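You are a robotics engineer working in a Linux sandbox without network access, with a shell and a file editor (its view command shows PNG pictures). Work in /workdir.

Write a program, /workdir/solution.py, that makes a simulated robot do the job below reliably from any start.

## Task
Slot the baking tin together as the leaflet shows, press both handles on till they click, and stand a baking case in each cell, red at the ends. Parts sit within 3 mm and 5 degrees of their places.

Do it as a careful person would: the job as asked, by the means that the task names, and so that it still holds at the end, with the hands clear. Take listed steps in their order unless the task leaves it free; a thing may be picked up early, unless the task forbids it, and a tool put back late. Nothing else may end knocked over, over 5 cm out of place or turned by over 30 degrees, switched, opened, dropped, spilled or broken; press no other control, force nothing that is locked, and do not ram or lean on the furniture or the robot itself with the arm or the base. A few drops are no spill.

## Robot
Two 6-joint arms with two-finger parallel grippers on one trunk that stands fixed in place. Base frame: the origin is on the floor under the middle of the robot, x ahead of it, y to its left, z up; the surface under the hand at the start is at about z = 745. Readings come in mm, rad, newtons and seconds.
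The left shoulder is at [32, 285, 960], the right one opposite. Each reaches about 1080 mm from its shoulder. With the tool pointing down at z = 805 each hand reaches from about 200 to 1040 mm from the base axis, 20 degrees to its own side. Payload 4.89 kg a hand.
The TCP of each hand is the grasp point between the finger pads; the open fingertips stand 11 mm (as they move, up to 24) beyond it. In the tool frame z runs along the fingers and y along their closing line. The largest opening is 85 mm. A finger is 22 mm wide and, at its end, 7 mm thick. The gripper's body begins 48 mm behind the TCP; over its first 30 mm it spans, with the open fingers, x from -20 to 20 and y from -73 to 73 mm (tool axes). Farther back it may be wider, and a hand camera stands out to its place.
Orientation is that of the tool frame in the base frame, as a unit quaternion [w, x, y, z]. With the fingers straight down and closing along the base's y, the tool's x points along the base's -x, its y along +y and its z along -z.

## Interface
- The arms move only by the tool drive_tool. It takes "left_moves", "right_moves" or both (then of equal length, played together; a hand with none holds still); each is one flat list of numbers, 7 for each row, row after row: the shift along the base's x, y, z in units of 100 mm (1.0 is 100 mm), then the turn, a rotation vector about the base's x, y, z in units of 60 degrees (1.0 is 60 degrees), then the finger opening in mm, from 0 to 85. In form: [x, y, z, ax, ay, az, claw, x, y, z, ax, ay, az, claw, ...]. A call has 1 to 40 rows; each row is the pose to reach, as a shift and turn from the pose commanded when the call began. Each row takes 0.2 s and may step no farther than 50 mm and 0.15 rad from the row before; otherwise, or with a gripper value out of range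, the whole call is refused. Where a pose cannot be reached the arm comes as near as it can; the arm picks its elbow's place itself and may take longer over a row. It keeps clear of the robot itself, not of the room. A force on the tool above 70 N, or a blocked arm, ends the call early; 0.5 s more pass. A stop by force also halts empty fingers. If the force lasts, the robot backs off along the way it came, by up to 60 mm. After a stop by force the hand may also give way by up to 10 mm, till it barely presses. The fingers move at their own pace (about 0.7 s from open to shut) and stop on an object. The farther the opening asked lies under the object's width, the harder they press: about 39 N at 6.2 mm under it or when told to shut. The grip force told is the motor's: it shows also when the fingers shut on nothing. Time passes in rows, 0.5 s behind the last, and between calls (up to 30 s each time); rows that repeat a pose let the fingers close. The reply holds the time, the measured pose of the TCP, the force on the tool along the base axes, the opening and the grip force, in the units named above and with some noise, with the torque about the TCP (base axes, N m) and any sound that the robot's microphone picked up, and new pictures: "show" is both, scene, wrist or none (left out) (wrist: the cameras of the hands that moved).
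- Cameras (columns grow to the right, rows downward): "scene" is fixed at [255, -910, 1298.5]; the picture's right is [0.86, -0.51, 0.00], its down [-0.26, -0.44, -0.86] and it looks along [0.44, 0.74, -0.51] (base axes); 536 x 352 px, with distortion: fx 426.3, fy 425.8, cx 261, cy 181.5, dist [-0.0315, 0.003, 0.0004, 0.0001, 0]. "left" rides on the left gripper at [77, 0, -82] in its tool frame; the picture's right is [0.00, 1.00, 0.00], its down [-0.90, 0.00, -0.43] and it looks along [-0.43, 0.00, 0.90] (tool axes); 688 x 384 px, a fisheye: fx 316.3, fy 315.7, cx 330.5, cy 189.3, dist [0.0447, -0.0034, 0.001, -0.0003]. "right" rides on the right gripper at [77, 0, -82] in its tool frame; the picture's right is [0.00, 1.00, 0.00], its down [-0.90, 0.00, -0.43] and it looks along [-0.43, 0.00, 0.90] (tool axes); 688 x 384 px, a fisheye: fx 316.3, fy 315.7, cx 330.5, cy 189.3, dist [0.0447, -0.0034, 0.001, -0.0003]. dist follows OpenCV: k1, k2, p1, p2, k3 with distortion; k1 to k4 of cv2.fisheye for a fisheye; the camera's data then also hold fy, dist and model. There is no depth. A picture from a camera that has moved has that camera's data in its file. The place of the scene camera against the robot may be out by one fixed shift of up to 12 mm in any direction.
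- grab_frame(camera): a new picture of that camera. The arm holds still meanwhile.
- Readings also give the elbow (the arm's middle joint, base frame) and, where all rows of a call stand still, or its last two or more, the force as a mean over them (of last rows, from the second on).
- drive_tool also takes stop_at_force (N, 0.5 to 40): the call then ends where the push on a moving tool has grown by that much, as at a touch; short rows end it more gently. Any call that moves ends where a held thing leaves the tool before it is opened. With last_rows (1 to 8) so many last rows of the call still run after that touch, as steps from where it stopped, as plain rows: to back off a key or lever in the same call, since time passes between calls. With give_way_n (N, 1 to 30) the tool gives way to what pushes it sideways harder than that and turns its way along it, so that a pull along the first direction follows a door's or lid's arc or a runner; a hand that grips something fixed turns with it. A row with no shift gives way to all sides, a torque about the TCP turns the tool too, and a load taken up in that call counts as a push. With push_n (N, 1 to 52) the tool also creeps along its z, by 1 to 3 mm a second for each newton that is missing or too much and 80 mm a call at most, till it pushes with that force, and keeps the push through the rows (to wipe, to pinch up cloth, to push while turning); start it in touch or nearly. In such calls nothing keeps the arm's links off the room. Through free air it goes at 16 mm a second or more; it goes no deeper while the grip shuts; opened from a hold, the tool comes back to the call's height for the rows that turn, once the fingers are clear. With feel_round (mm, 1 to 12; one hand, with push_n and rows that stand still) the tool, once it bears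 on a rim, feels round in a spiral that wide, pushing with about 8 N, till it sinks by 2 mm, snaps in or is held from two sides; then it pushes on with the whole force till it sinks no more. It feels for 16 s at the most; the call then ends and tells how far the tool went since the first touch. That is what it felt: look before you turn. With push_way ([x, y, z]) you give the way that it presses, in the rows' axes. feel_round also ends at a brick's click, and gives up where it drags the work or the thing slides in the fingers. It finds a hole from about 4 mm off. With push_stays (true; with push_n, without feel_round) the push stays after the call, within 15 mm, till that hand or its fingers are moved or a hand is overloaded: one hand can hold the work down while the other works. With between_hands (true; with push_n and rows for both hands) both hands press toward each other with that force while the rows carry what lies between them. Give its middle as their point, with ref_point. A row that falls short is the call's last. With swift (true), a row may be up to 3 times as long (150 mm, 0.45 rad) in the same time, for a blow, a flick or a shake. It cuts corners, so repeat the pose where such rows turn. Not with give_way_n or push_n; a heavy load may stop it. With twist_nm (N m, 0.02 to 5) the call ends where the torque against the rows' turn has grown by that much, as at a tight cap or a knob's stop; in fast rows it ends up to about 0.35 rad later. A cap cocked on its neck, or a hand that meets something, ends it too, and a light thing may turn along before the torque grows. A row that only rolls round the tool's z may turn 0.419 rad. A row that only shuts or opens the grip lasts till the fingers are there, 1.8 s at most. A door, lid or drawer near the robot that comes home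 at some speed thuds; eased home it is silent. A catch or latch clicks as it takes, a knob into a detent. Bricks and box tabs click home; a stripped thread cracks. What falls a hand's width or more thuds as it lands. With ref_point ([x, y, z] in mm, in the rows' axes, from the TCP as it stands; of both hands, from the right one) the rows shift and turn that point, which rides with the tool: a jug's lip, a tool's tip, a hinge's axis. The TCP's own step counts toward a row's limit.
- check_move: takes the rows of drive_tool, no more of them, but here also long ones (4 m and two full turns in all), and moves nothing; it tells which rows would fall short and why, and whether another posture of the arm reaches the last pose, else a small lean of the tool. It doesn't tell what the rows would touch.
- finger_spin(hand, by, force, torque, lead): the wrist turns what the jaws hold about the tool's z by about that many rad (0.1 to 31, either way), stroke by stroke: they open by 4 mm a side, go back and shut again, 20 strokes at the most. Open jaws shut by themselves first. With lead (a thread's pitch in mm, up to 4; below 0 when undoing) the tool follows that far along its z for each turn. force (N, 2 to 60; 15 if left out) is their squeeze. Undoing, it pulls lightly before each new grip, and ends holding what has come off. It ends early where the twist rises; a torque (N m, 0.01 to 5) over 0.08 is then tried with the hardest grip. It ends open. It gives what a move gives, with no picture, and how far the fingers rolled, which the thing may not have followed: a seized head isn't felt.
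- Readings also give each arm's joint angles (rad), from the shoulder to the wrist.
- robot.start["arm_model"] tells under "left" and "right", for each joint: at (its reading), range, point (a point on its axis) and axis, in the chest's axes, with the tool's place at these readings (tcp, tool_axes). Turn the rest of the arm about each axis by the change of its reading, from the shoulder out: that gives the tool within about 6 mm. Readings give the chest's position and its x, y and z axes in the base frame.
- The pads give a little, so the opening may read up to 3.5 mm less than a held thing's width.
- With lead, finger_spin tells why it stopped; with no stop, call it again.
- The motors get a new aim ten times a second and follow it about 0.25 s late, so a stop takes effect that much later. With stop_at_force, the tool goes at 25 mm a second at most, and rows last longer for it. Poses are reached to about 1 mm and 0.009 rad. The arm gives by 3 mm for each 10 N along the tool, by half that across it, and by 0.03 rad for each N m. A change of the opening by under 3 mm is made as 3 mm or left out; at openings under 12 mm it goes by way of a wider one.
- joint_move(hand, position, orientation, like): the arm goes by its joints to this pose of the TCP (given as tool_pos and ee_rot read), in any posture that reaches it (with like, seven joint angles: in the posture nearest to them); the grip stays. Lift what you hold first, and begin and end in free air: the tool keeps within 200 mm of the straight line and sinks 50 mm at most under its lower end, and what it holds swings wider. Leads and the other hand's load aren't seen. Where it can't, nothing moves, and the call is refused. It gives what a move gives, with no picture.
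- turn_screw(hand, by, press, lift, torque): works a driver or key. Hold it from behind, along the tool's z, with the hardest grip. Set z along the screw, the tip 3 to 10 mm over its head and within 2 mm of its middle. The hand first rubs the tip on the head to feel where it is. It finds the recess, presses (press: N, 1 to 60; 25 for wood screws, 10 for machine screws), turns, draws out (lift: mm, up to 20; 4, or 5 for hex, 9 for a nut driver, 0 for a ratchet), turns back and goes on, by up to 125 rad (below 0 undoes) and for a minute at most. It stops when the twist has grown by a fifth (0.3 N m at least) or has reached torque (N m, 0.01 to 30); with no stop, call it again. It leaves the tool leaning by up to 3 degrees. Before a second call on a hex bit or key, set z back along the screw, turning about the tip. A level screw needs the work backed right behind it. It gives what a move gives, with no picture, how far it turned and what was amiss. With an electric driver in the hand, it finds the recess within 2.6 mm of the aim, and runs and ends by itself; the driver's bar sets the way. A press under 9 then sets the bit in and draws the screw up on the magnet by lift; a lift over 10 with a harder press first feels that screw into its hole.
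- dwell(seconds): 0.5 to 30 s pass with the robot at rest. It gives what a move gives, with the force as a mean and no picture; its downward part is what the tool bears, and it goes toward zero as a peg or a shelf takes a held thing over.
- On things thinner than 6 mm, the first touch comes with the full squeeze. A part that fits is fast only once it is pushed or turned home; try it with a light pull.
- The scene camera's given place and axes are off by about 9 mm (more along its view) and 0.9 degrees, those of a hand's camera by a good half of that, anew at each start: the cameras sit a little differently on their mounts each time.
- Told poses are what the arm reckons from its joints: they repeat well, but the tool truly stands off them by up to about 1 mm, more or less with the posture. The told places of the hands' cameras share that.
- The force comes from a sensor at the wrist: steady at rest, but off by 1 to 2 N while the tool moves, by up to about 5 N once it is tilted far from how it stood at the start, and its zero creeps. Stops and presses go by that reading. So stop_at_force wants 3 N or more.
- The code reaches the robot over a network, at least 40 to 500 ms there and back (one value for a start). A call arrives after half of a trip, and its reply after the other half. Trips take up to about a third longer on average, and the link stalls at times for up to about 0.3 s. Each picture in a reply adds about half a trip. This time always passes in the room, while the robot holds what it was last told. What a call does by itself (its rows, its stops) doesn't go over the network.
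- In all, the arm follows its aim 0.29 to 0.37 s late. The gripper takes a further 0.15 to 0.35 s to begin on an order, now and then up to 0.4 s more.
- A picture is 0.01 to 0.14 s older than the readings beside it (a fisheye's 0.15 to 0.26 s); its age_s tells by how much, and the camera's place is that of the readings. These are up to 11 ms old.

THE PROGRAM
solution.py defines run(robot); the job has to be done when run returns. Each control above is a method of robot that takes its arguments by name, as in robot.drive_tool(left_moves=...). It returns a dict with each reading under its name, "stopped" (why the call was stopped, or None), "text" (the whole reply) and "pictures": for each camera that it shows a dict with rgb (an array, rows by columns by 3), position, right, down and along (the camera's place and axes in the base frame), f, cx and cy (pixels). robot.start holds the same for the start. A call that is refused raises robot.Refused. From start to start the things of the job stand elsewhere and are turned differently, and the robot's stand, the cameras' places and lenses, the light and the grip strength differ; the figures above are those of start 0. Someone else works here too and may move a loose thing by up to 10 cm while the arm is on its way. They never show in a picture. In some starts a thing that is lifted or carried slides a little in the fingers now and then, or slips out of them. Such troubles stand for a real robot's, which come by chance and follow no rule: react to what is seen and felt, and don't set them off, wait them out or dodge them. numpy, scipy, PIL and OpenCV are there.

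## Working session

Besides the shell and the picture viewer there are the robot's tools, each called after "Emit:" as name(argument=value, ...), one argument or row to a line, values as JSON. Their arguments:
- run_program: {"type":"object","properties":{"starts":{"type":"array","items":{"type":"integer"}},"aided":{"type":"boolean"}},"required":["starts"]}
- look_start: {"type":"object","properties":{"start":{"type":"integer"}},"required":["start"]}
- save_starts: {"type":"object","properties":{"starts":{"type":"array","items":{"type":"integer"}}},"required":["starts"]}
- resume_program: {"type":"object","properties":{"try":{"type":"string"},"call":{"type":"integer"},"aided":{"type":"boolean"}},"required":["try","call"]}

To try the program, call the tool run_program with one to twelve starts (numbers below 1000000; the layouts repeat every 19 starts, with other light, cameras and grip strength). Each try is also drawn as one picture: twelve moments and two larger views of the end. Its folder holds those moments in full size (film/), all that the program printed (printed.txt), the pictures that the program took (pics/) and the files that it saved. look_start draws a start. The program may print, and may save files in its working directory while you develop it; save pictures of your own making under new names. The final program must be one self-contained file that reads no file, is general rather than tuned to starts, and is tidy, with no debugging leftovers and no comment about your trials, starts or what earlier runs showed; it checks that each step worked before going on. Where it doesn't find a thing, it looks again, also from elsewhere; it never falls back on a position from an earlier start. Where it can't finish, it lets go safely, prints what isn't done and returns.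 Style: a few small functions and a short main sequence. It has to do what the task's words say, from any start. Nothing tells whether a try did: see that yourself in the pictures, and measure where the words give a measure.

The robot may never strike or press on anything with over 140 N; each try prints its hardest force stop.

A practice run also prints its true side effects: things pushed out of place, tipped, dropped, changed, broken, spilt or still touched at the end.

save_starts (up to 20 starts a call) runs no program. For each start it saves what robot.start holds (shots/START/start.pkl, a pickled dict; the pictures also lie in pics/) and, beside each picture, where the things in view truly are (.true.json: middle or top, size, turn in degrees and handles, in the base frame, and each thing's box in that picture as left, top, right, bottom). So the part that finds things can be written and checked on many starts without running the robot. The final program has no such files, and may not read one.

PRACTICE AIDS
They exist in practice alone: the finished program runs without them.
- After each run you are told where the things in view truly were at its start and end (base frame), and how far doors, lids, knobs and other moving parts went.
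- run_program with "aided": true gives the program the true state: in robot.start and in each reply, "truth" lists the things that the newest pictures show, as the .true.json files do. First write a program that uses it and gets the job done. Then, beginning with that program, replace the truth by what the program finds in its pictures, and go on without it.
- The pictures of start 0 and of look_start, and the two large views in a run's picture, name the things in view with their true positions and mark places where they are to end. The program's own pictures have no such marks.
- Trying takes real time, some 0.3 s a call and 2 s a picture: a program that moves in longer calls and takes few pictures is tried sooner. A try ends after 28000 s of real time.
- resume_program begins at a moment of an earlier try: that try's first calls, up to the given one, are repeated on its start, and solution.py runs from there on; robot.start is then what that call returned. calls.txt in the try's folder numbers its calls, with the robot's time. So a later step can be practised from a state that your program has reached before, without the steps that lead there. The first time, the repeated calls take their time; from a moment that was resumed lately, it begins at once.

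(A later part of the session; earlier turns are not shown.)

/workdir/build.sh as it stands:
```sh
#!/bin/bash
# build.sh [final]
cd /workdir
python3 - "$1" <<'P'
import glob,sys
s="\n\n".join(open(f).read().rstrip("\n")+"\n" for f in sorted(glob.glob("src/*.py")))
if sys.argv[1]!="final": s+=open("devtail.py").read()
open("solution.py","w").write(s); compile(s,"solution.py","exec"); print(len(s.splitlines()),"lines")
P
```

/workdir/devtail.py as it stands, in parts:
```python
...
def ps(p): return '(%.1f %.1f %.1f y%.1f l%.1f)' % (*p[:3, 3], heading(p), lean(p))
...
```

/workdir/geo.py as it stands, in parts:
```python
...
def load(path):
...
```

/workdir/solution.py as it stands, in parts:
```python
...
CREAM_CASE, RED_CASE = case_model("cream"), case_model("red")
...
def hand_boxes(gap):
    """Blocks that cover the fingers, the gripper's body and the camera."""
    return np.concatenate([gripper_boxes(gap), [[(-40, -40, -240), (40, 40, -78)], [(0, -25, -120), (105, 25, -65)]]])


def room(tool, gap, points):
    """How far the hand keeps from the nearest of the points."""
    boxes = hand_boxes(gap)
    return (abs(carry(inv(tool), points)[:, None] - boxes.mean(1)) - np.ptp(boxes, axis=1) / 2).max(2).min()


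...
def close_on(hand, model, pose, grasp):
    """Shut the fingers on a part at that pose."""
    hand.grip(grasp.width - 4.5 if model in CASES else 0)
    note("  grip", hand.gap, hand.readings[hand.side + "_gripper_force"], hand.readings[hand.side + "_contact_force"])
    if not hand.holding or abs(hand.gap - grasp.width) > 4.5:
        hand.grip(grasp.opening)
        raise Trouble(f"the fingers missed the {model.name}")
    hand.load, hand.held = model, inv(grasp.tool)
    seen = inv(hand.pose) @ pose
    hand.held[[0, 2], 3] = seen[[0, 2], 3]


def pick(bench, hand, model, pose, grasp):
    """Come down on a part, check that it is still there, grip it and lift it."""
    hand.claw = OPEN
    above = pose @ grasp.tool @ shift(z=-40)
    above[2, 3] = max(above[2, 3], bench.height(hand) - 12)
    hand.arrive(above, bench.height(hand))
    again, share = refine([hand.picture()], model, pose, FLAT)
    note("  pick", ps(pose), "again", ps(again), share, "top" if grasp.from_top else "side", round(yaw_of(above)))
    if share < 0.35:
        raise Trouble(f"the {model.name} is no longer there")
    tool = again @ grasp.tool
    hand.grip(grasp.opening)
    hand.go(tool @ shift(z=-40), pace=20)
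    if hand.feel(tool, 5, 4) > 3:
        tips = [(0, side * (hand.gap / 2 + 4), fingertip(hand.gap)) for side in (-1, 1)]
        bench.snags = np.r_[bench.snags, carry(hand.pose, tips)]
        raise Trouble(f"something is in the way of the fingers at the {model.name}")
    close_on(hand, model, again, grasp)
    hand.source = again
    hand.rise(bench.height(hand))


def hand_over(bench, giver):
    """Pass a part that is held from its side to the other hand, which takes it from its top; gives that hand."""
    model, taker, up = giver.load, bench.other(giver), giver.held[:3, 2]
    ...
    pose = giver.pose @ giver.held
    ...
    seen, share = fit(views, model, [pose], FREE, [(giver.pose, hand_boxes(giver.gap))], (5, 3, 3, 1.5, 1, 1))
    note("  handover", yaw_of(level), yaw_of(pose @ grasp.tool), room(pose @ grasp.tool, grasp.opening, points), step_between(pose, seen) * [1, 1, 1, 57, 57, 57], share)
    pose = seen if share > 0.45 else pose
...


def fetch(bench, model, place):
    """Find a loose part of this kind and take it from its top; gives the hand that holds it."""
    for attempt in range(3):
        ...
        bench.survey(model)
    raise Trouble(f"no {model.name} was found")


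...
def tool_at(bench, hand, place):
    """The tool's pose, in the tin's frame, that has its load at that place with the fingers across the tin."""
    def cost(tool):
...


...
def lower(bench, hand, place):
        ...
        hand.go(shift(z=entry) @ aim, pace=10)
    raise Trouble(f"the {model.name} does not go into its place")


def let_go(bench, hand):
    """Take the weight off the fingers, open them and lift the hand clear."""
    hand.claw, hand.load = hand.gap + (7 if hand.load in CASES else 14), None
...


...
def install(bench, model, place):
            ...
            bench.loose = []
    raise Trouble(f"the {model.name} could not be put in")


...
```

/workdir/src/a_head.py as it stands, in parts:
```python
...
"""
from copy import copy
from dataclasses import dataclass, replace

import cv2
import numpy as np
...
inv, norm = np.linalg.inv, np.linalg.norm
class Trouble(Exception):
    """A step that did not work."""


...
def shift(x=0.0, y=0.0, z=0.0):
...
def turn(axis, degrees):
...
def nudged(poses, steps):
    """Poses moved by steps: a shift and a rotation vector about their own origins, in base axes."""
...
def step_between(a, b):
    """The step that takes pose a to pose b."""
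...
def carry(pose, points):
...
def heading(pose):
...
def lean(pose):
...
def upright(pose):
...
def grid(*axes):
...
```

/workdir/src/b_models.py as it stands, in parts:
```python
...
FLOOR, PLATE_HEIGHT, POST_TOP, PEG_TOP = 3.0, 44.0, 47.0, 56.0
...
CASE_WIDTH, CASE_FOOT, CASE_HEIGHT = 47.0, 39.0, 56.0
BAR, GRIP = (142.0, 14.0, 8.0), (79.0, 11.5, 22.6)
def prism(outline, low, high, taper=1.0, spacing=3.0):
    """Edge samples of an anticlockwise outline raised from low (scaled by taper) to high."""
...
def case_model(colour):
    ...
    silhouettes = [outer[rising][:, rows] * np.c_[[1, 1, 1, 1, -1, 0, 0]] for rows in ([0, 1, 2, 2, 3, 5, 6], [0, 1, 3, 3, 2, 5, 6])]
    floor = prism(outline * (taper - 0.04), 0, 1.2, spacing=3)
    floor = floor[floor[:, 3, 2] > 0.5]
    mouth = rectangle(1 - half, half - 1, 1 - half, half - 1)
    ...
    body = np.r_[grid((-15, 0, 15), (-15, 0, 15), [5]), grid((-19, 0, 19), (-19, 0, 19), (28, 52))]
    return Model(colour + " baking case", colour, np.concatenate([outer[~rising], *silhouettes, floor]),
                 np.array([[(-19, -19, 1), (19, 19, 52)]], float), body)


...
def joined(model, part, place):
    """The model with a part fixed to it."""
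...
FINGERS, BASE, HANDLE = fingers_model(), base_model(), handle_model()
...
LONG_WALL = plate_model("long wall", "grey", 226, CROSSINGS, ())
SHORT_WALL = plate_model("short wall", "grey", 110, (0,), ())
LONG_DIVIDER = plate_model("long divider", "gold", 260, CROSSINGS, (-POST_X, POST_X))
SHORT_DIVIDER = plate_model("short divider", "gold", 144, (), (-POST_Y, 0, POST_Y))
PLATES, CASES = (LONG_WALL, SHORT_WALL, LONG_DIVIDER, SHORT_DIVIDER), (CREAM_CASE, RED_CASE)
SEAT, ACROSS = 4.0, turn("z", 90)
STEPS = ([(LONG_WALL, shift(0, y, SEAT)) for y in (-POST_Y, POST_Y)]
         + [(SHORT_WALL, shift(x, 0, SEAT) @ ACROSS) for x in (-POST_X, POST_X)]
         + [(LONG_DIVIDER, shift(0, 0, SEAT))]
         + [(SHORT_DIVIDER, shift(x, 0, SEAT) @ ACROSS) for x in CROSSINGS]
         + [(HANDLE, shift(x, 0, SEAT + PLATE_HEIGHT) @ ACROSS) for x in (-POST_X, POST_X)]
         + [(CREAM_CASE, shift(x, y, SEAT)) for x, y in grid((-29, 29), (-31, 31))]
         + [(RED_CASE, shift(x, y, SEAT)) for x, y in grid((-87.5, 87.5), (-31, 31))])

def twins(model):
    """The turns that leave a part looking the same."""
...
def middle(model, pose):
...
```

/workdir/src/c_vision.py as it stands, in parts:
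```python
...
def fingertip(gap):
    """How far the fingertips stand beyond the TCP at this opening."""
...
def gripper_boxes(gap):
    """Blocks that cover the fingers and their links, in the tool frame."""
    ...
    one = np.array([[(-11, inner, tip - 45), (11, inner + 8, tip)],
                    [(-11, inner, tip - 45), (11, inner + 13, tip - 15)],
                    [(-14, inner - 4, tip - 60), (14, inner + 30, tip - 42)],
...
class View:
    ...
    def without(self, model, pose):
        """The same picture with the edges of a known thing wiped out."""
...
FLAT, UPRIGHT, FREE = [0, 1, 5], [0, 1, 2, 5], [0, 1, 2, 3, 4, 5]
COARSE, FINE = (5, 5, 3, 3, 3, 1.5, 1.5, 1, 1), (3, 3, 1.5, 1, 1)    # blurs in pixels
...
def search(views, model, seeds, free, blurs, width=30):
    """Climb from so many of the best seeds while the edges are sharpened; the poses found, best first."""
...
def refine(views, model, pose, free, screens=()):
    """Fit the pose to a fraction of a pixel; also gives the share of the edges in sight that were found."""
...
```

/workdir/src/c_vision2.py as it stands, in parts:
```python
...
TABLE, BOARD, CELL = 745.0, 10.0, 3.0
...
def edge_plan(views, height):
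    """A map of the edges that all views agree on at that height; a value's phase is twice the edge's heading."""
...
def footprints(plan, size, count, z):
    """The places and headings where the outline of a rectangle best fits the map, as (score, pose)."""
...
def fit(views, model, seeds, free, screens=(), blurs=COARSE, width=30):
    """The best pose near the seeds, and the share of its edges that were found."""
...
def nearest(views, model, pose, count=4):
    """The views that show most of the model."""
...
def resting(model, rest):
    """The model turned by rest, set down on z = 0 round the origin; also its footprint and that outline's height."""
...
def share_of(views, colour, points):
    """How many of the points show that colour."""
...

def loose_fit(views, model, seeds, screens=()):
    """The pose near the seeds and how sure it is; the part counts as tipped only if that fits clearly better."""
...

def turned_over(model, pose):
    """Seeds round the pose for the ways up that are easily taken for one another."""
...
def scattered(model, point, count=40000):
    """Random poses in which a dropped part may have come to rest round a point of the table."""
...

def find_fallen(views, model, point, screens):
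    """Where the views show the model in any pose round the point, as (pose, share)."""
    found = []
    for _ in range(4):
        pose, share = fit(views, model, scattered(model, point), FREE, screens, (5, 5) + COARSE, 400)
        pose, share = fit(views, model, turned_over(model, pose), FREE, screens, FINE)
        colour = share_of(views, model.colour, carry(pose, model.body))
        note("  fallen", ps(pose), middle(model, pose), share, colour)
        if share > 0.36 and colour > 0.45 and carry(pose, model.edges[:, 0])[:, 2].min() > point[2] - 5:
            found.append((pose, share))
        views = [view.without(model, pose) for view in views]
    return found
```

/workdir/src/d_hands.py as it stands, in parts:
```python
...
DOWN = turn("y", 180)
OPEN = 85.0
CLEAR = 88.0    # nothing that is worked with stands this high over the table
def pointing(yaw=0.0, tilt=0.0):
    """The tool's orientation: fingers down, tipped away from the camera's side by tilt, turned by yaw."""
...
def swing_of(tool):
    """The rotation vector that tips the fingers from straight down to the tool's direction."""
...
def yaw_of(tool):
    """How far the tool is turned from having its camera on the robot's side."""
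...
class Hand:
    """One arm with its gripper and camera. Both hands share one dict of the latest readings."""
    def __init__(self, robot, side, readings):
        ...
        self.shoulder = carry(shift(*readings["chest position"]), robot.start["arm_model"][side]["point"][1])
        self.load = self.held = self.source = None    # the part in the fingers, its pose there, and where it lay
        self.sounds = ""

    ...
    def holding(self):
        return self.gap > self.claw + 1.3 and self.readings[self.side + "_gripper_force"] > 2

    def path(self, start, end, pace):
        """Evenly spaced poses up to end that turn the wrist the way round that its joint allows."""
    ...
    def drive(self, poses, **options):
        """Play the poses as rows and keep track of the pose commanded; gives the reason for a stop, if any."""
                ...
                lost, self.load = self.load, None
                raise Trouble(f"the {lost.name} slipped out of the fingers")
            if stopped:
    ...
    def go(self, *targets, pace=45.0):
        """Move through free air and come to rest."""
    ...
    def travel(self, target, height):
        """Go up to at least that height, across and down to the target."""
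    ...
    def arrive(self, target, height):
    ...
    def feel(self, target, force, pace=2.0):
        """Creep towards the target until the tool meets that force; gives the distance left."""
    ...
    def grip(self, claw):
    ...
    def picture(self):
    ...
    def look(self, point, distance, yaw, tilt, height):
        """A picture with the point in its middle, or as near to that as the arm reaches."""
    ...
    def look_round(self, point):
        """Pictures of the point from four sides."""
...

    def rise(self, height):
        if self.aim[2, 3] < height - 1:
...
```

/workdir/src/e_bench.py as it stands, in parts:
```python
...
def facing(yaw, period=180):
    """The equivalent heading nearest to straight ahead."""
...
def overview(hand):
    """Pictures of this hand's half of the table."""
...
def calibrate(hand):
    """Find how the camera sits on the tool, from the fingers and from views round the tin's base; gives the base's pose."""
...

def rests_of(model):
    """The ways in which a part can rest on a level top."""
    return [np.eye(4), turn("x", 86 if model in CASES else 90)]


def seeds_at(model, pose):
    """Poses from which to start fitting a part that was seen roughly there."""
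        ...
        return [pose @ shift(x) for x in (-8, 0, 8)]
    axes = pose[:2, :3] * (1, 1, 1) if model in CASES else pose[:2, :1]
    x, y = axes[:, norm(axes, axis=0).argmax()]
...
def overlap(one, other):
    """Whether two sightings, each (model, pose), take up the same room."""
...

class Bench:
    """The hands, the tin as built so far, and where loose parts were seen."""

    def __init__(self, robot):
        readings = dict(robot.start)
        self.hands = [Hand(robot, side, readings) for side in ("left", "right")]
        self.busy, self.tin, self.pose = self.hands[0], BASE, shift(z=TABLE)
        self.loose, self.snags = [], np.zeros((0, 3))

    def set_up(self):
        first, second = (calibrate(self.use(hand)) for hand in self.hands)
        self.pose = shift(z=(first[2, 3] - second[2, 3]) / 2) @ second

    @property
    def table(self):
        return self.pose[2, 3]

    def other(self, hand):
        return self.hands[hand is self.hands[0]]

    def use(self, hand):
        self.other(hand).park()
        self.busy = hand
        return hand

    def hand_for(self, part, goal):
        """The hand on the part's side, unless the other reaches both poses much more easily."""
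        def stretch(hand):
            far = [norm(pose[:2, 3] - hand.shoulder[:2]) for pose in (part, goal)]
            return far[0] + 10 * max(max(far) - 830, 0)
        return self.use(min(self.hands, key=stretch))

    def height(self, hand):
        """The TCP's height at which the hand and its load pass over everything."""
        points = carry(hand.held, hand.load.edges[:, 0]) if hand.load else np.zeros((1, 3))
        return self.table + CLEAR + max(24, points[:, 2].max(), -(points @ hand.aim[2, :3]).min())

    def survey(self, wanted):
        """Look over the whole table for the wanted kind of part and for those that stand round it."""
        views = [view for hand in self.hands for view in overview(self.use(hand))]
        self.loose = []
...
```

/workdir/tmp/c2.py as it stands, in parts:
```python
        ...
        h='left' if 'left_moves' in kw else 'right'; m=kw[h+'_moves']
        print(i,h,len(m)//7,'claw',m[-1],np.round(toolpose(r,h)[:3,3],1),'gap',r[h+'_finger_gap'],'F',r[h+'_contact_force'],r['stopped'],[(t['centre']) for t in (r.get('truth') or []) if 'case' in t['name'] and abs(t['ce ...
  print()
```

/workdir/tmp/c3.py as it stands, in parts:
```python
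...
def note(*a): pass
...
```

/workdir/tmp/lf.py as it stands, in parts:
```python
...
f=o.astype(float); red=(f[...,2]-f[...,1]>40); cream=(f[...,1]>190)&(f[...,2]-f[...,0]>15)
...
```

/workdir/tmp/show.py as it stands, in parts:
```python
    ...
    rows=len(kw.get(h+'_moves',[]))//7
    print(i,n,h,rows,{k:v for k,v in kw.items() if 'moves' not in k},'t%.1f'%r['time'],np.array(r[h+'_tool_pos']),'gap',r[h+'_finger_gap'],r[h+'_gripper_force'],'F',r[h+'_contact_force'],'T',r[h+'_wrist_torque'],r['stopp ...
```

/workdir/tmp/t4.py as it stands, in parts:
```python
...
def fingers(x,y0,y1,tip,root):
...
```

View /workdir/tmp/v.png

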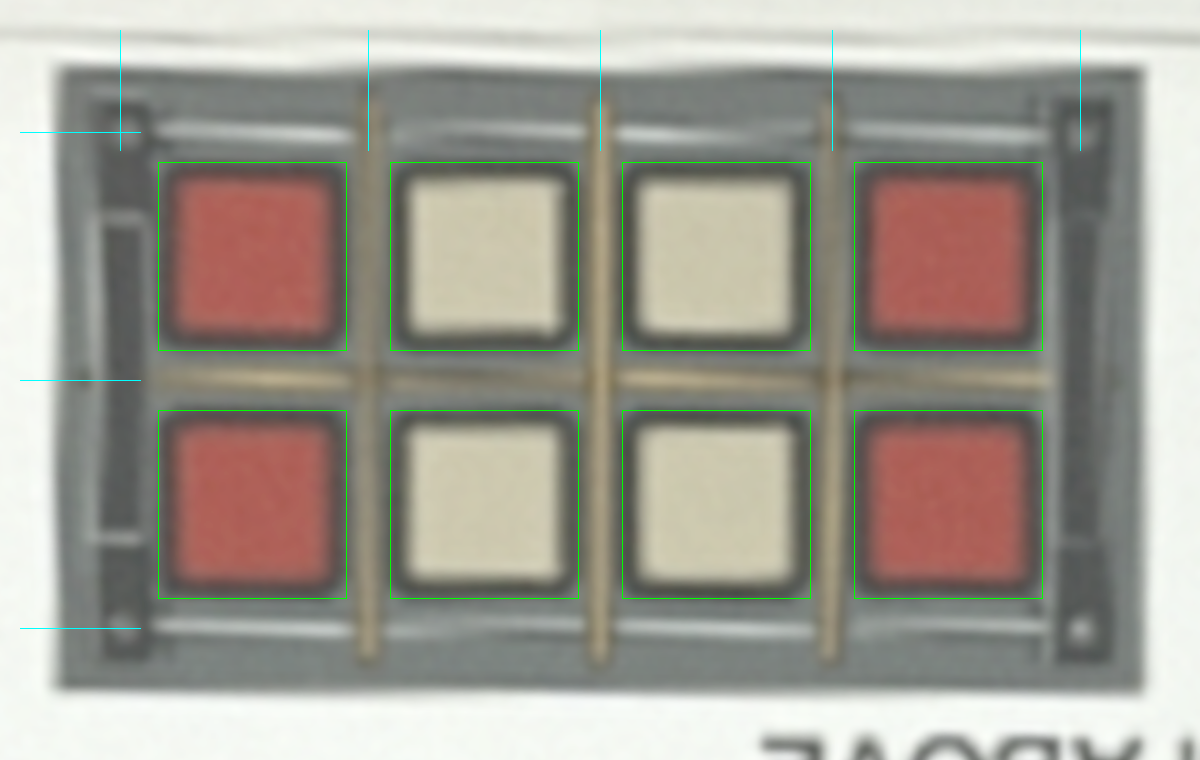

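```bash
cd /workdir && cp -r src tmp/src_009
python3 - <<'E'
import re
def sub(path,a,b,n=1):
    s=open(path).read(); assert s.count(a)>=1,(path,a); open(path,'w').write(s.replace(a,b) if n==0 else s.replace(a,b,n))
sub('src/a_head.py','"""A step that did not work."""','"""A step that did not work: what went wrong and, if a part got away, the pose it was last known in."""')
sub('src/b_models.py','''    floor = prism(outline * (taper - 0.04), 0, 1.2, spacing=3)
''','''    lip = prism(outline * (half - 1.1) / half, CASE_HEIGHT - 1, CASE_HEIGHT)
    floor = prism(outline * (taper - 0.04), 0, 1.2)
''')
sub('src/b_models.py','np.concatenate([outer[~rising], *silhouettes, floor])','np.concatenate([outer[~rising], *silhouettes, lip[lip[:, 3, 2] > 0.5], floor])')
sub('src/b_models.py','grid((-87.5, 87.5), (-31, 31))','grid((-87, 87), (-31, 31))')
sub('src/c_vision.py','[(-11, inner, tip - 45), (11, inner + 13, tip - 15)]','[(-11, inner, tip - 45), (11, inner + 13.3, tip - 6.5)]')
E
python3 - <<'E'
s=open('/workdir/src/c_vision2.py').read()
a=s.index('def loose_fit'); b=s.index('def turned_over'); c=s.index('def find_fallen')
s=s[:a]+'''def loose_fit(views, model, seeds, screens=(), may_tip=True):
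    """The pose near the seeds and how sure it is; the part counts as tipped only if that fits clearly better."""
    pose, share = fit(views, model, seeds, UPRIGHT, screens)
    tipped = fit(views, model, seeds, FREE, screens) if may_tip else (pose, share)
    if tipped[1] > share + (0.06 if model in PLATES else 0.02):
        pose, share = tipped
    return pose, share * min(1, share_of(views, model.colour, carry(pose, model.body)) + 0.35)


def find(views, model, rests, heights, count):
    """Where the views show the model resting in one of these ways at one of these heights, as (pose, share)."""
    found = []
    for rest in rests:
        rest, size, rim = resting(model, rest)
        for _, spot in (item for z in heights for item in footprints(edge_plan(views, z + rim), size, count, z)):
            seeds = [spot @ twin @ rest for twin in twins(model)]
            near = nearest(views, model, seeds[0])
            around = carry(spot, grid((-1, 0, 1), (-1, 0, 1), [0]) * np.r_[size / 2 + 35, 0])
            if share_of(near, model.colour, carry(seeds[0], model.body)) > 0.3 and share_of(near, "wood", around) > 0.5:
                found.append(loose_fit(near, model, seeds, may_tip=model in (HANDLE, *CASES)))
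    return sorted(found, key=lambda item: -item[1])


'''+s[b:c]+'''def find_fallen(views, model, point, screens):
    """Where the views show the model in any pose round the point, as (pose, share), best first."""
    found = []
    for _ in range(4):
        pose, share = fit(views, model, scattered(model, point), FREE, screens, (5, 5) + COARSE, 400)
        pose, share = fit(views, model, turned_over(model, pose), FREE, screens, FINE)
        colour = share_of(views, model.colour, carry(pose, model.body))
        away = norm(middle(model, pose)[:2] - point[:2])
        note("  fallen", ps(pose), middle(model, pose), share, colour, away)
        if share > 0.36 and colour > 0.45 and away < 150 and carry(pose, model.edges[:, 0])[:, 2].min() > point[2] - 5:
            found.append((pose, share - away / 1000))
        views = [view.without(model, pose) for view in views]
    return sorted(found, key=lambda item: -item[1])
'''
open('/workdir/src/c_vision2.py','w').write(s)

s=open('/workdir/src/d_hands.py').read()
s=s.replace('''        self.load = self.held = self.source = None    # the part in the fingers, its pose there, and where it lay
''','''        self.load = self.held = None    # the part in the fingers and its pose there
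        self.source = None    # the tool's pose at which that part can be set down again
''')
s=s.replace('''raise Trouble(f"the {lost.name} slipped out of the fingers")''','''raise Trouble(f"the {lost.name} slipped out of the fingers", self.pose @ self.held)''')
a=s.index('    def rise(')
s=s[:a]+'''    def withdraw(self, height):
        """Draw the tool back along its fingers and then up, until it is at that height."""
        if self.aim[2, 3] < height - 1:
            back = self.aim @ shift(z=-min(30, height - self.aim[2, 3]))
            self.go(back, shift(z=height - back[2, 3]) @ back, pace=10)

    def park(self):
        home = shift(480, 520 * self.sign, 1040) @ DOWN
        if norm(step_between(home, self.pose)) > 5:
            self.go(self.aim @ shift(z=-60), pace=15)
            self.travel(home, 1000)
'''
open('/workdir/src/d_hands.py','w').write(s)

s=open('/workdir/src/e_bench.py').read()
s=s.replace('''def rests_of(model):
    """The ways in which a part can rest on a level top."""
    return [np.eye(4), turn("x", 86 if model in CASES else 90)]


''','')
s=s.replace("axes = pose[:2, :3] * (1, 1, 1) if model in CASES","axes = pose[:2, :3] if model in CASES")
a=s.index('class Bench'); 
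s=s[:a]+'''class Bench:
    """The hands, the tin as built so far, and where loose parts were seen."""

    def __init__(self, robot):
        readings = dict(robot.start)
        self.hands = [Hand(robot, side, readings) for side in ("left", "right")]
        self.busy, self.pose = self.hands[0], shift(z=TABLE)
        self.built = {}    # the steps that are done
        self.loose = []    # sightings of parts, each (model, pose)
        self.trail = []    # the poses in which a part that got away was last known
        self.tried = []    # the tool's poses at the grasps of the present step
        self.shelf = None    # a place on the rack or the board that a part was taken from

    def set_up(self):
        first, second = (calibrate(self.use(hand)) for hand in self.hands)
        self.pose = shift(z=(first[2, 3] - second[2, 3]) / 2) @ second

    @property
    def table(self):
        return self.pose[2, 3]

    @property
    def tin(self):
        return reduce(lambda model, step: joined(model, *step), self.built.values(), BASE)

    def other(self, hand):
        return self.hands[hand is self.hands[0]]

    def use(self, hand):
        self.other(hand).park()
        self.busy = hand
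        return hand

    def hand_for(self, part, place):
        """The hand on the part's side, unless the other reaches the part and its place much more easily."""
        def stretch(hand):
            far = [norm(pose[:2, 3] - hand.shoulder[:2]) for pose in (part, self.pose @ place)]
            return far[0] + 10 * max(max(far) - 830, 0)
        return self.use(min(self.hands, key=stretch))

    def height(self, hand):
        """The TCP's height at which the hand and its load pass over everything."""
        points = carry(hand.held, hand.load.edges[:, 0]) if hand.load else np.zeros((1, 3))
        return self.table + CLEAR + max(24, points[:, 2].max(), -(points @ hand.aim[2, :3]).min())

    def survey(self, wanted):
        """Look over the whole table for the wanted kind of part and for those that stand round it."""
        views = [view for hand in self.hands for view in overview(self.use(hand))]
        found, self.loose = [], []
        for model in PLATES[PLATES.index(wanted):] if wanted in PLATES else (HANDLE, *CASES):
            rests, lifts = [np.eye(4), turn("x", 86 if model in CASES else 90)], np.array([BOARD, 0])
            ways = 1 if model in PLATES else 2
            bonus = 0.1 * (model in (LONG_WALL, LONG_DIVIDER))    # a short plate also fits on a piece of a long one
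            found += [(share + bonus, model, pose)
                      for pose, share in find(views, model, rests[:ways], self.table + lifts[:ways], 20) if share > 0.42]
        for share, model, pose in sorted(found, key=lambda item: -item[0]):
            inside = (abs(carry(inv(self.pose), middle(model, pose))[:2]) < (140, 82)).all()
            if not inside and not any(overlap((model, pose), seen) for seen in self.loose):
                self.loose.append((model, pose))
                note("  seen", model.name, ps(pose), share)

    def close_views(self, hand, model, pose):
        """A picture from either side of a part."""
        hand.claw = OPEN
        yaw = 0 if model in CASES else facing(heading(pose))
        spot = shift(*middle(model, pose)) @ turn("z", yaw)
        return [hand.look(carry(spot, (0, y, 0)), 235, yaw, 0, self.height(hand)) for y in (-45, 45)]

    def inspect(self, hand, model, pose):
        """Look closely at a sighting and its neighbours; gives the true poses of the parts of that kind."""
        views = self.close_views(hand, model, pose)
        close = [seen for seen in self.loose if seen[1] is pose
                 or model not in PLATES and norm(middle(*seen) - middle(model, pose)) < 100]
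        self.loose = [seen for seen in self.loose if not any(seen is other for other in close)]
        found = []
        for kind, rough in close:
            exact, share = loose_fit(views, kind, seeds_at(kind, rough))
            note("  close", kind.name, ps(exact), share)
            if share > 0.5 and not any(overlap((kind, exact), seen) for seen in found):
                found.append((kind, exact))
        self.loose = found + [seen for seen in self.loose if not any(overlap(seen, other) for other in found)]
        return [exact for kind, exact in found if kind is model]

    def retrace(self, hand, model):
        """Look from all sides where a part got away; gives its pose in a list, which is empty if it is not seen."""
        point = np.r_[middle(model, self.trail[-1])[:2], self.table]
        views, tin = hand.look_round(point + (0, 0, 20)), self.tin
        screens = [(self.pose, tin.boxes)]
        views = [view.without(tin, self.pose) for view in views]
        pose, share = max((loose_fit(views, model, [pose], screens) for pose in self.trail), key=lambda item: item[1])
        note("  trail", ps(pose), share)
        found = [pose] if share > 0.55 else [pose for pose, _ in find_fallen(views, model, point, screens)]
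        return [pose for pose in found
                if not any(norm(middle(*seen) - middle(model, pose)) < 6 for seen in self.loose)][:1]

    def obstacles(self, pose):
        """Points on everything known, save the part at that pose."""
        things = [seen for seen in self.loose if seen[1] is not pose] + [(self.tin, self.pose)]
        return np.concatenate([carry(at, model.edges[:, 0]) for model, at in things])

    def watch_tin(self, hand, stand):
        """Measure the tin's pose from the tool pose stand (in the tin's frame), following it if it has been moved."""
        tin = self.tin
        for attempt in range(4):
            hand.travel(self.pose @ stand, self.height(hand))
            view, before = hand.picture(), self.pose
            seeds = [before, search([view], tin, [before], FLAT, (3, 1.5, 1))[0]]
            self.pose, share = max((refine([view], tin, seed, FLAT, hand.screens()) for seed in seeds), key=lambda f: f[1])
            note("  tin", ps(self.pose), share)
            if share < 0.45:
                views = [hand.look(before[:3, 3] + (-30, y, 0), 380, 0, 0, self.height(hand)) for y in (-50, 50)]
                steps = grid(range(-120, 121, 8), range(-120, 121, 8), [0], [0], [0], np.radians(range(-60, 61, 4)))
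                self.pose, share = fit(views, tin, nudged(before, steps), FLAT, hand.screens())
                note("  tin sought", ps(self.pose), share)
                self.pose = self.pose if share > 0.4 else before
            elif norm(self.pose[:3, 3] - before[:3, 3]) < 10:
                return
        raise Trouble("the tin was not found")
'''
open('/workdir/src/e_bench.py','w').write(s)
s=open('/workdir/src/a_head.py').read()
s=s.replace("from dataclasses import dataclass, replace\n","from dataclasses import dataclass, replace\nfrom functools import reduce\n")
open('/workdir/src/a_head.py','w').write(s)
E
cat > src/f_task.py <<'E'
# ---------------------------------------------------------------- taking parts

@dataclass
class Grasp:
    tool: np.ndarray    # in the part's frame
    width: float
    opening: float
    from_top: bool
    cost: float = 0.0
    overshoot: float = 0.0    # how much farther the fingers go if they do not meet what the part lies on


def grasp_at(tips, width, margin, *more):
    """The two ways round in which the fingers close with their tips at that pose."""
    return [Grasp(tips @ roll @ shift(z=-fingertip(width)), width, width + margin, *more)
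            for roll in (np.eye(4), turn("z", 180))]


def top_offsets(model):
    """Where along a plate the fingers have room when it is put in."""
    return {SHORT_DIVIDER: (-31, 31), SHORT_WALL: (0, -31, 31)}.get(model, (0, -22, 22, -44, 44))


def top_grasps(model):
    """The ways to hold a part from its top, as it is put in."""
    if model in CASES:
        ways = [(shift(z=CASE_HEIGHT - depth), CASE_WIDTH, margin, cost)
                for depth, margin, cost in ((10.5, 10, 0), (6, 6, 18))]
    elif model is HANDLE:
        ways = [(shift(z=BAR[2] + 0.8), GRIP[1], 10, 0)]
    else:
        ways = [(shift(x, 0, PLATE_HEIGHT - 20), 3.0, 18, abs(x) / 10) for x in top_offsets(model)]
    return [grasp for tips, width, margin, cost in ways for twin in twins(model)
            for grasp in grasp_at(twin @ tips @ DOWN, width, margin, True, cost)]


def side_grasps(model, pose):
    """The ways to take a part that lies at that pose; a plate is pinched by its edges, with the fingers upright."""
    lying = max(twins(model), key=lambda twin: (pose @ twin)[2, 1])
    aside = turn("x", -90) @ DOWN
    if model in CASES:
        return grasp_at(lying @ shift(0, -11, 12) @ aside @ ACROSS, 42.5, 10, False, 20)
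    if model is HANDLE:
        return [grasp for x in (-56, 56) for grasp in grasp_at(lying @ shift(x, -4.5, 4) @ aside, BAR[2], 10, False, 20)]
    grasps, end, slope = [], model.boxes[0, 1, 0] - 11, abs(pose[2, 2])
    for x in np.linspace(-end, end, 17) if (pose @ lying)[2, 1] > 0.75 else ():
        if max(abs(x - offset) for offset in top_offsets(model)) > 42:
            tips = pose @ lying @ shift(x, -0.8, PLATE_HEIGHT / 2) @ aside
            tips = nudged(tips, np.r_[0, 0, -slope * PLATE_HEIGHT / 2, -swing_of(tips)])
            width = PLATE_HEIGHT * np.sqrt(1 - slope ** 2) + 3 * slope
            grasps += grasp_at(inv(pose) @ tips, width, 7, False, 20 + 60 * slope + abs(x) / 5, 6)
    return grasps


def hand_boxes(gap):
    """Blocks that cover the fingers, the gripper's body and the camera."""
    return np.concatenate([gripper_boxes(gap), [[(-40, -40, -240), (40, 40, -78)], [(0, -25, -120), (105, 25, -65)]]])


def room(tool, gap, points):
    """How far the hand keeps from the nearest of the points."""
    boxes = hand_boxes(gap)
    return (abs(carry(inv(tool), points)[:, None] - boxes.mean(1)) - np.ptp(boxes, axis=1) / 2).max(2).min()


def awkwardness(pose, grasp, points, tried=()):
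    """Low for a new grasp from above with the camera towards the robot and room round the fingers."""
    tool = pose @ grasp.tool
    tilt, yaw = np.degrees(norm(swing_of(tool))), abs(yaw_of(tool))
    repeats = sum(norm(tool[:3, 3] - other[:3, 3]) < 10 and abs(tool[:3, 1] @ other[:3, 1]) > 0.9 for other in tried)
    return (grasp.cost + tilt + yaw / 20 + 3 * max(yaw - 97, 0) + 15 * repeats
            - 6 * min(room(tool, grasp.opening, points), 6))


def close_on(hand, model, pose, grasp):
    """Come down the last of the way by touch and shut the fingers on a part at that pose."""
    left = hand.feel(pose @ grasp.tool @ shift(z=grasp.overshoot), 5, 3) - grasp.overshoot
    if left > 3.5:
        raise Trouble(f"something is in the way of the fingers at the {model.name}", pose)
    hand.grip(grasp.width - 4.5 if model in CASES else 0)
    note("  grip", left, hand.gap, hand.readings[hand.side + "_gripper_force"], hand.readings[hand.side + "_contact_force"])
    if not hand.holding or not grasp.width - 4.5 < hand.gap < grasp.opening - 1:
        hand.grip(grasp.opening)
        raise Trouble(f"the fingers missed the {model.name}", pose)
    hand.load, hand.held = model, inv(grasp.tool)
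    hand.held[[0, 2], 3] = (inv(hand.pose) @ pose)[[0, 2], 3]


def pick(bench, hand, model, pose, grasp):
    """Come over a part, check that it is still there, grip it and lift it."""
    hand.claw = OPEN
    bench.tried.append(pose @ grasp.tool)
    above = pose @ grasp.tool @ shift(z=-40)
    above[2, 3] = max(above[2, 3], bench.height(hand) - 12)
    hand.arrive(above, bench.height(hand))
    for level in bench.table + np.array([0, SEAT, BOARD]):
        if lean(pose) < 3 and abs(pose[2, 3] - level) < 2:
            pose = shift(z=level - pose[2, 3]) @ upright(pose)
    again, share = refine([hand.picture()], model, pose, FLAT, [(bench.pose, bench.tin.boxes)])
    note("  pick", ps(pose), "again", ps(again), share, "top" if grasp.from_top else "side", grasp.tool[:3, 3], round(yaw_of(above)))
    if share < 0.3:
        bench.loose = []
        raise Trouble(f"the {model.name} is no longer there")
    hand.grip(grasp.opening)
    hand.go(again @ grasp.tool @ shift(z=-40), pace=20)
    close_on(hand, model, again, grasp)
    bench.trail = [again]
    hand.source = bench.shelf @ inv(hand.held) if grasp.from_top else hand.pose
    hand.withdraw(max(bench.height(hand), hand.aim[2, 3] + 30))


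def present(bench, giver):
    """Hold out a part that was taken from its side, with its top towards the other hand; gives its pose."""
    model = giver.load
    if model in PLATES:
        pose, mid = giver.pose @ giver.held, shift(z=PLATE_HEIGHT / 2)
        seeds = [pose @ mid @ turn("x", flip + roll) @ inv(mid) for flip in (0, 180) for roll in range(-30, 31, 10)]
        seen, share = fit([giver.picture()], model, seeds, FREE, (), FINE)
        note("  in hand", step_between(pose @ mid, seen @ mid) * [1, 1, 1, 57, 57, 57], share)
        giver.held = inv(giver.pose) @ seen if share > 0.45 else giver.held
    up, back = giver.held[:3, 2], np.array([0, 0, -1])
    aims = [(0, 0, 1), carry(turn("z", 25 * giver.sign), (0, -giver.sign, 0))]
    station = shift(bench.pose[0, 3] - 40, 100 * giver.sign, bench.table + 165)
    station[:3, :3] = Rotation.align_vectors(aims, [up + back, up - back])[0].as_matrix()
    giver.travel(shift(*station[:3, 3]) @ pointing(yaw_of(station)), bench.height(giver))
    giver.arrive(station, 0)
    return giver.pose @ giver.held


def hand_over(bench, giver):
    """Pass a part that is held from its side to the other hand, which takes it from its top; gives that hand."""
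    model, taker, pose = giver.load, bench.other(giver), present(bench, giver)
    points = carry(giver.pose, np.concatenate([grid(*np.linspace(*box, 6).T) for box in hand_boxes(giver.gap)]))
    grasp = min(top_grasps(model), key=lambda grasp: awkwardness(pose, grasp, points) - min(room(pose @ grasp.tool, grasp.opening, points), 14))
    taker.claw, views = OPEN, []
    for y in (-30, 30):
        taker.travel(pose @ grasp.tool @ shift(0, y, -75), bench.table + 220)
        views.append(taker.picture())
    seen, share = fit(views, model, [pose], FREE, [(giver.pose, hand_boxes(giver.gap))], (5,) + FINE)
    note("  handover", yaw_of(giver.pose), yaw_of(pose @ grasp.tool), grasp.tool[:3, 3], room(pose @ grasp.tool, grasp.opening, points), step_between(pose, seen) * [1, 1, 1, 57, 57, 57], share)
    pose = seen if share > 0.45 else pose
    taker.claw = grasp.opening
    taker.arrive(pose @ grasp.tool @ shift(z=-45), 0)
    close_on(taker, model, pose, grasp)
    bench.busy, taker.source = taker, bench.shelf @ inv(taker.held)
    giver.grip(giver.gap + 14)
    return bench.use(taker)


def locate(bench, model, place):
    """A hand near to loose parts of this kind, and their poses; a part that got away comes first."""
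    for attempt in range(2 if bench.trail else 0):
        hand = bench.hand_for(bench.trail[-1], place)
        if poses := bench.retrace(hand, model):
            return hand, poses
    for attempt in range(3):
        if attempt:
            bench.survey(model)
        while rough := [pose for kind, pose in bench.loose if kind is model]:
            hand = bench.hand_for(rough[0], place)
            if poses := bench.inspect(hand, model, rough[0]):
                return hand, poses
    raise Trouble(f"no {model.name} was found", bench.pose @ place)


def fetch(bench, model, place):
    """Find a loose part of this kind and take it from its top; gives the hand that holds it."""
    hand, poses = locate(bench, model, place)
    choices = [(awkwardness(pose, grasp, points, bench.tried), pose, grasp)
               for pose in poses for points in [bench.obstacles(pose)] for grasp in top_grasps(model) + side_grasps(model, pose)]
    cost, pose, grasp = min(choices, key=lambda choice: choice[0])
    note("  cost", cost, room(pose @ grasp.tool, grasp.opening, bench.obstacles(pose)))
    if any(seen[1] is pose for seen in bench.loose):
        bench.loose = [seen for seen in bench.loose if seen[1] is not pose]
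        bench.shelf = shift(*middle(model, pose)[:2], bench.table + BOARD) @ turn("z", heading(pose))
    pick(bench, hand, model, pose, grasp)
    return hand if grasp.from_top else hand_over(bench, hand)


# ---------------------------------------------------------------- putting parts in

def tool_at(bench, hand, place):
    """The tool's pose, in the tin's frame, that has its load at that place with the fingers across the tin."""
    def cost(tool):
        return abs(yaw_of(bench.pose @ tool)) + 500 * abs((inv(place) @ tool)[0, 1])
    return min((place @ twin @ inv(hand.held) for twin in twins(hand.load)), key=cost)


def tilt_in(hand, goal):
    """Enter one end of a wall into its groove, bring it up to the post and swing the other end down."""
    end, dip = hand.load.boxes[0, 1, 0], 11
    pivot, slant = goal @ hand.held @ shift(end, 0, PLATE_HEIGHT), np.degrees(np.arcsin(dip / end))

    def tool(x, z, angle):
        return pivot @ shift(x, 0, z) @ turn("y", angle) @ shift(-end, 0, -dip) @ inv(hand.held)

    hand.arrive(tool(-2.2, dip + 16, slant), 0)
    left = hand.feel(tool(-2.2, 0, slant), 5, 2)
    note("  dipped", left, hand.readings[hand.side + "_contact_force"])
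    if left > 4:
        raise Trouble(f"the {hand.load.name} does not find its groove")
    hand.go(tool(0.8, 0, slant), tool(0.8, 0, 0), pace=1.5)
    note("  level", hand.readings[hand.side + "_contact_force"], hand.readings[hand.side + "_wrist_torque"])


def slot_in(hand, goal):
    """Lower a plate or a case until it stands."""
    model = hand.load
    if model in (LONG_WALL, SHORT_WALL):
        tilt_in(hand, goal)
    else:
        hand.arrive(shift(z=62 if model in PLATES else 72) @ goal, 0)
    short = hand.feel(shift(z=-4) @ goal, 6 if model in PLATES else 3, 2) - 4
    note("  lowered", short, step_between(goal, hand.pose)[:3], hand.readings[hand.side + "_contact_force"])
    if model in PLATES and 1.5 < short < 30:
        short = hand.feel(shift(z=-8) @ goal, 16, 1) - 8
        note("  pushed", short, step_between(goal, hand.pose)[:3], hand.readings[hand.side + "_contact_force"])
    if short > 13:
        raise Trouble(f"the {model.name} does not go into its place")


def press_on(hand, goal):
    """Set a handle on its pegs and press until it clicks, trying a little to either side if it does not."""
    hand.sounds = ""
    for x, y in ((0, 0), (1.3, 0), (-1.3, 0), (0, 1.3), (0, -1.3)):
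        aim = goal @ shift(x, y)
        hand.go(shift(z=20) @ hand.aim if x or y else hand.aim, shift(z=24) @ aim, pace=10)
        for force, pace in ((6, 2), (28, 1), (12, 1), (12, 1)):
            hand.feel(shift(z=-20) @ aim, force, pace)
            note("  pressed", step_between(goal, hand.pose)[:3], hand.readings[hand.side + "_contact_force"], hand.sounds)
            if "snap" in hand.sounds:
                return
    raise Trouble("the handle does not click")


def let_go(bench, hand):
    """Take the weight off the fingers, open them and lift the hand clear."""
    bench.trail = [hand.pose @ hand.held]
    hand.claw, hand.load = hand.gap + (3.6 if hand.gap > 30 else 14), None
    hand.drive([hand.pose] * 4)
    hand.withdraw(bench.height(hand))


def put_in(bench, hand, place):
    """Carry the load over the tin, see exactly where that stands, and put the load at its place."""
    tool = tool_at(bench, hand, place)
    bench.watch_tin(hand, shift(z=bench.height(hand) - bench.table - tool[2, 3]) @ tool @ shift(40))
    (press_on if hand.load is HANDLE else slot_in)(hand, bench.pose @ tool)
    let_go(bench, hand)


def check_seat(bench, model, place):
    """Look whether a plate or a case sits at its place."""
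    views, tin = bench.close_views(bench.busy, model, bench.pose @ place), bench.tin
    frame, tin_share = refine(views, tin, bench.pose, FLAT, [(bench.pose @ place, model.boxes)])
    pose, share = fit(views, model, [frame @ place], FLAT if model in CASES else UPRIGHT, [(frame, tin.boxes)], FINE)
    off = step_between(np.eye(4), inv(frame @ place) @ pose)
    note("  seated", off * [1, 1, 1, 57, 57, 57], share, tin_share)
    sits = norm(off[:2]) < 1.9 and abs(off[5]) < 0.06 if model in CASES else abs(off[1]) < 2.5 and off[2] < 2.2
    if share < 0.42 or not sits:
        raise Trouble(f"the {model.name} does not sit right", pose)


# ---------------------------------------------------------------- the job

def free_hands(bench):
    """Get both hands clear, setting down what is still held."""
    hand, other = bench.busy, bench.other(bench.busy)
    other.park()
    hand.withdraw(bench.height(hand))
    if hand.load:
        hand.travel(shift(z=45) @ hand.source, bench.height(hand))
        hand.feel(shift(z=-14) @ hand.source, 5, 2)
        let_go(bench, hand)


def install(bench, step):
    """Put a step's part in, or only check it if it is in already, and try again as long as that goes wrong."""
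    model, place = STEPS[step]
    is_in = bench.built.pop(step, None)
    for attempt in range(9):
        note(model.name, place[:3, 3], bench.hands[0].readings["time"])
        try:
            free_hands(bench)
            if attempt or not is_in:
                put_in(bench, fetch(bench, model, place), place)
            if model is not HANDLE:
                check_seat(bench, model, place)
            bench.built[step], bench.trail, bench.tried = STEPS[step], [], []
            return
        except Trouble as trouble:
            print(trouble.args[0])
            note("TROUBLE", trouble.args[0], bench.busy.pose[:3, 3])
            bench.trail = (bench.trail + list(trouble.args[1:]))[-2:]
    raise Trouble(f"the {model.name} could not be put in")


def run(robot):
    bench = Bench(robot)
    try:
        bench.set_up()
        for step in range(len(STEPS)):
            install(bench, step)
        for step in range(len(STEPS)):
            if STEPS[step][0] in CASES:
                install(bench, step)
    except (Trouble, robot.Refused) as trouble:
        print(trouble.args[0])
    for hand in bench.hands:
        with suppress(Trouble, robot.Refused):
            free_hands(bench)
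            hand.park()
    missing = [model.name for step, (model, _) in enumerate(STEPS) if step not in bench.built]
    print("Not done: " + ", ".join(missing) if missing else "The tin is assembled and filled.")
E
sed -i 's/^from copy import copy/from contextlib import suppress\nfrom copy import copy/' src/a_head.py && ./build.sh
```

```text
1254 lines
```

```bash
cd /workdir && python3 - <<'E'
def sub(path,a,b):
    s=open(path).read(); assert s.count(a)==1,(path,a,s.count(a)); open(path,'w').write(s.replace(a,b))
f='src/f_task.py'
sub(f,"> 42:\n","> 49:\n")
sub(f,"not grasp.width - 4.5 < hand.gap < grasp.opening - 1","abs(hand.gap - grasp.width) > 4.5")
sub(f,"hand.source = bench.shelf @ inv(hand.held) if grasp.from_top else hand.pose","hand.source = None if grasp.from_top else hand.pose")
sub(f,"    grasp = min(top_grasps(model), key=lambda grasp: awkwardness(pose, grasp, points) - min(room(pose @ grasp.tool, grasp.opening, points), 14))\n",
      "    grasp = min(top_grasps(model), key=lambda g: awkwardness(pose, g, points) - room(pose @ g.tool, g.opening, points))\n")
sub(f,"bench.busy, taker.source = taker, bench.shelf @ inv(taker.held)","bench.busy, taker.source = taker, None")
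sub(f,"    if any(seen[1] is pose for seen in bench.loose):","    if bench.shelf is None or any(seen[1] is pose for seen in bench.loose):")
sub(f,'@ turn("z", heading(pose))\n    pick','@ turn("z", yaw_of(pose @ grasp.tool))\n    pick')
sub(f,'''def tool_at(bench, hand, place):
    """The tool's pose, in the tin's frame, that has its load at that place with the fingers across the tin."""
    def cost(tool):
        return abs(yaw_of(bench.pose @ tool)) + 500 * abs((inv(place) @ tool)[0, 1])
    return min((place @ twin @ inv(hand.held) for twin in twins(hand.load)), key=cost)
''','''def tool_at(hand, pose):
    """The tool's pose that has its load at that pose, with the fingers closing along the pose's y."""
    def cost(tool):
        return abs(yaw_of(tool)) + 500 * abs((inv(pose) @ tool)[0, 1])
    return min((pose @ twin @ inv(hand.held) for twin in twins(hand.load)), key=cost)
''')
sub(f,"    tool = tool_at(bench, hand, place)\n","    tool = inv(bench.pose) @ tool_at(hand, bench.pose @ place)\n")
sub(f,"hand.arrive(tool(-2.2, dip + 16, slant), 0)","hand.arrive(tool(-2.2, dip + 16, slant), hand.aim[2, 3])")
sub(f,"hand.arrive(shift(z=62 if model in PLATES else 72) @ goal, 0)","hand.arrive(shift(z=62 if model in PLATES else 72) @ goal, hand.aim[2, 3])")
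sub(f,"        hand.go(shift(z=20) @ hand.aim if x or y else hand.aim, shift(z=24) @ aim, pace=10)\n","        hand.arrive(shift(z=22) @ aim, goal[2, 3] + 22)\n")
sub(f,'''        hand.travel(shift(z=45) @ hand.source, bench.height(hand))
        hand.feel(shift(z=-14) @ hand.source, 5, 2)
''','''        target = tool_at(hand, bench.shelf) if hand.source is None else hand.source
        hand.travel(shift(z=60) @ target, bench.height(hand))
        hand.feel(shift(z=-14) @ target, 5, 2)
''')
sub('src/d_hands.py',"# the tool's pose at which that part can be set down again","# the tool's pose at which that part was taken, if it is held from its side")
E
cat > tmp/hook_force.py <<'E'

# ---- DEV: practise recovery by opening the fingers somewhere along a carry
_watch = Bench.watch_tin
_DROP = {}
def _watch_tin(self, hand, stand):
    if not _DROP:
        _DROP['rng'] = np.random.default_rng(int(abs(hand.robot.start['right_tool_pos'][0] * 10 + hand.robot.start['pictures']['left']['f'] * 1000)) + SALT)
        _DROP['steps'] = set(PICK(_DROP['rng']))
        note('FORCED STEPS', sorted(_DROP['steps']))
    step = len(self.built)
    if step in _DROP['steps']:
        _DROP['steps'].discard(step)
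        rows = hand.path(hand.aim, self.pose @ stand, 30)
        cut = int(_DROP['rng'].uniform(0.05, 1.25) * len(rows))
        rows = (rows + rows[-1:] * 12)[:cut + 3]
        vals = [float(v) for i, p in enumerate(rows) for v in (*(step_between(hand.aim, p) / np.repeat((100, np.pi / 3), 3)), hand.claw if i < cut else hand.gap + 8)]
        hand.readings.update(hand.robot.drive_tool(**{hand.side + '_moves': vals[:280]}))
        hand.aim, hand.load = hand.pose, None
        raise Trouble('FORCED drop', hand.pose @ hand.held)
    _watch(self, hand, stand)
Bench.watch_tin = _watch_tin
E
./build.sh; cat > tmp/u1.py <<'E'
import sys; sys.path.insert(0,'/workdir')
from solution import *
from solution import _NOTES
for m in (LONG_WALL,SHORT_WALL,SHORT_DIVIDER,HANDLE,RED_CASE):
  for roll in (90,-90,70,30):
    pose=shift(600,0,747)@turn('z',40)@turn('x',roll)
    pts=np.array([[0,0,0.]])
    gs=top_grasps(m)+side_grasps(m,pose); g=min(gs,key=lambda g:awkwardness(pose,g,pts)); T=pose@g.tool
    held=inv(g.tool); up,back=held[:3,2],np.array([0,0,-1]); out=''
    if not g.from_top:
      for sign in (1,-1):
        aims=[(0,0,1),carry(turn('z',25*sign),(0,-sign,0))]; st=np.eye(4); st[:3,:3]=Rotation.align_vectors(aims,[up+back,up-back])[0].as_matrix()
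        P=st@held; pts=carry(st,np.concatenate([grid(*np.linspace(*b,6).T) for b in hand_boxes(g.width)]))
        t=min(top_grasps(m),key=lambda g:awkwardness(P,g,pts)-room(P@g.tool,g.opening,pts))
        out+=' | gy %.0f tilt %.0f ty %.0f off %.0f room %.0f'%(yaw_of(st),np.degrees(norm(swing_of(st))),yaw_of(P@t.tool),t.tool[0,3],room(P@t.tool,t.opening,pts))
    print(m.name,roll,len(gs),'top' if g.from_top else 'side',g.tool[:3,3].round(),'tips z %.1f'%carry(T,(0,0,fingertip(g.width)))[2],'yaw %.0f tilt %.0f w %.1f'%(yaw_of(T),np.degrees(norm(swing_of(T))),g.width),out)
E
python3 tmp/u1.py
```

```text
1255 lines
long wall 90 52 side [-13.  21.  22.] tips z 746.2 yaw 40 tilt 0 w 44.0  | gy 25 tilt 45 ty 25 off 44 room 17 | gy 155 tilt 45 ty -25 off 44 room 17
long wall -90 52 side [ 13. -21.  22.] tips z 746.2 yaw 40 tilt 0 w 44.0  | gy -155 tilt 45 ty 25 off -44 room 17 | gy -25 tilt 45 ty -25 off -44 room 17
long wall 70 52 side [-13.  12.  27.] tips z 746.2 yaw 40 tilt 0 w 42.4  | gy 25 tilt 35 ty 25 off 44 room 17 | gy 155 tilt 35 ty -25 off 44 room 17
long wall 30 20 top [-0.  0. 48.] tips z 767.8 yaw 40 tilt 30 w 3.0 
short wall 90 32 side [-22.  21.  22.] tips z 746.2 yaw 40 tilt 0 w 44.0  | gy 25 tilt 45 ty 25 off 31 room 13 | gy 155 tilt 45 ty -25 off 31 room 13
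short wall -90 32 side [ 22. -21.  22.] tips z 746.2 yaw 40 tilt 0 w 44.0  | gy -155 tilt 45 ty 25 off -31 room 13 | gy -25 tilt 45 ty -25 off -31 room 13
short wall 70 32 side [-22.  12.  27.] tips z 746.2 yaw 40 tilt 0 w 42.4  | gy 25 tilt 35 ty 25 off 31 room 13 | gy 155 tilt 35 ty -25 off 31 room 13
short wall 30 12 top [-0.  0. 48.] tips z 767.8 yaw 40 tilt 30 w 3.0 
short divider 90 32 side [-23.  21.  22.] tips z 746.2 yaw 40 tilt 0 w 44.0  | gy 25 tilt 45 ty 25 off 31 room 14 | gy 155 tilt 45 ty -25 off 31 room 14
short divider -90 32 side [ 23. -21.  22.] tips z 746.2 yaw 40 tilt 0 w 44.0  | gy -155 tilt 45 ty 25 off -31 room 14 | gy -25 tilt 45 ty -25 off -31 room 14
short divider 70 32 side [-23.  12.  27.] tips z 746.2 yaw 40 tilt 0 w 42.4  | gy 25 tilt 35 ty 25 off 31 room 14 | gy 155 tilt 35 ty -25 off 31 room 14
short divider 30 8 top [-31.   0.  48.] tips z 767.8 yaw 40 tilt 30 w 3.0 
handle 90 8 side [-56.  19.   4.] tips z 742.5 yaw 40 tilt 0 w 8.0  | gy 25 tilt 45 ty 25 off -0 room 22 | gy 155 tilt 45 ty -25 off 0 room 22
handle -90 8 side [ 56. -19.   4.] tips z 742.5 yaw 40 tilt 0 w 8.0  | gy -155 tilt 45 ty 25 off -0 room 22 | gy -25 tilt 45 ty -25 off -0 room 22
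handle 70 8 side [-56.  19.   4.] tips z 744.1 yaw 40 tilt 20 w 8.0  | gy 25 tilt 45 ty 25 off -0 room 22 | gy 155 tilt 45 ty -25 off 0 room 22
handle 30 8 top [-0.  0. 33.] tips z 754.6 yaw 40 tilt 30 w 11.5 
red baking case 90 18 side [-0. 11. 12.] tips z 736.0 yaw -50 tilt 0 w 42.5  | gy -65 tilt 45 ty -65 off 0 room 21 | gy 65 tilt 45 ty 65 off -0 room 21
red baking case -90 18 side [  0. -11.  12.] tips z 736.0 yaw -50 tilt 0 w 42.5  | gy 115 tilt 45 ty 25 off 0 room 15 | gy -115 tilt 45 ty -25 off -0 room 15
red baking case 70 18 side [-0. 11. 12.] tips z 740.8 yaw -50 tilt 20 w 42.5  | gy -65 tilt 45 ty -65 off 0 room 21 | gy 65 tilt 45 ty 65 off -0 room 21
red baking case 30 18 top [-0.  0. 66.] tips z 786.4 yaw 40 tilt 30 w 47.0 
```

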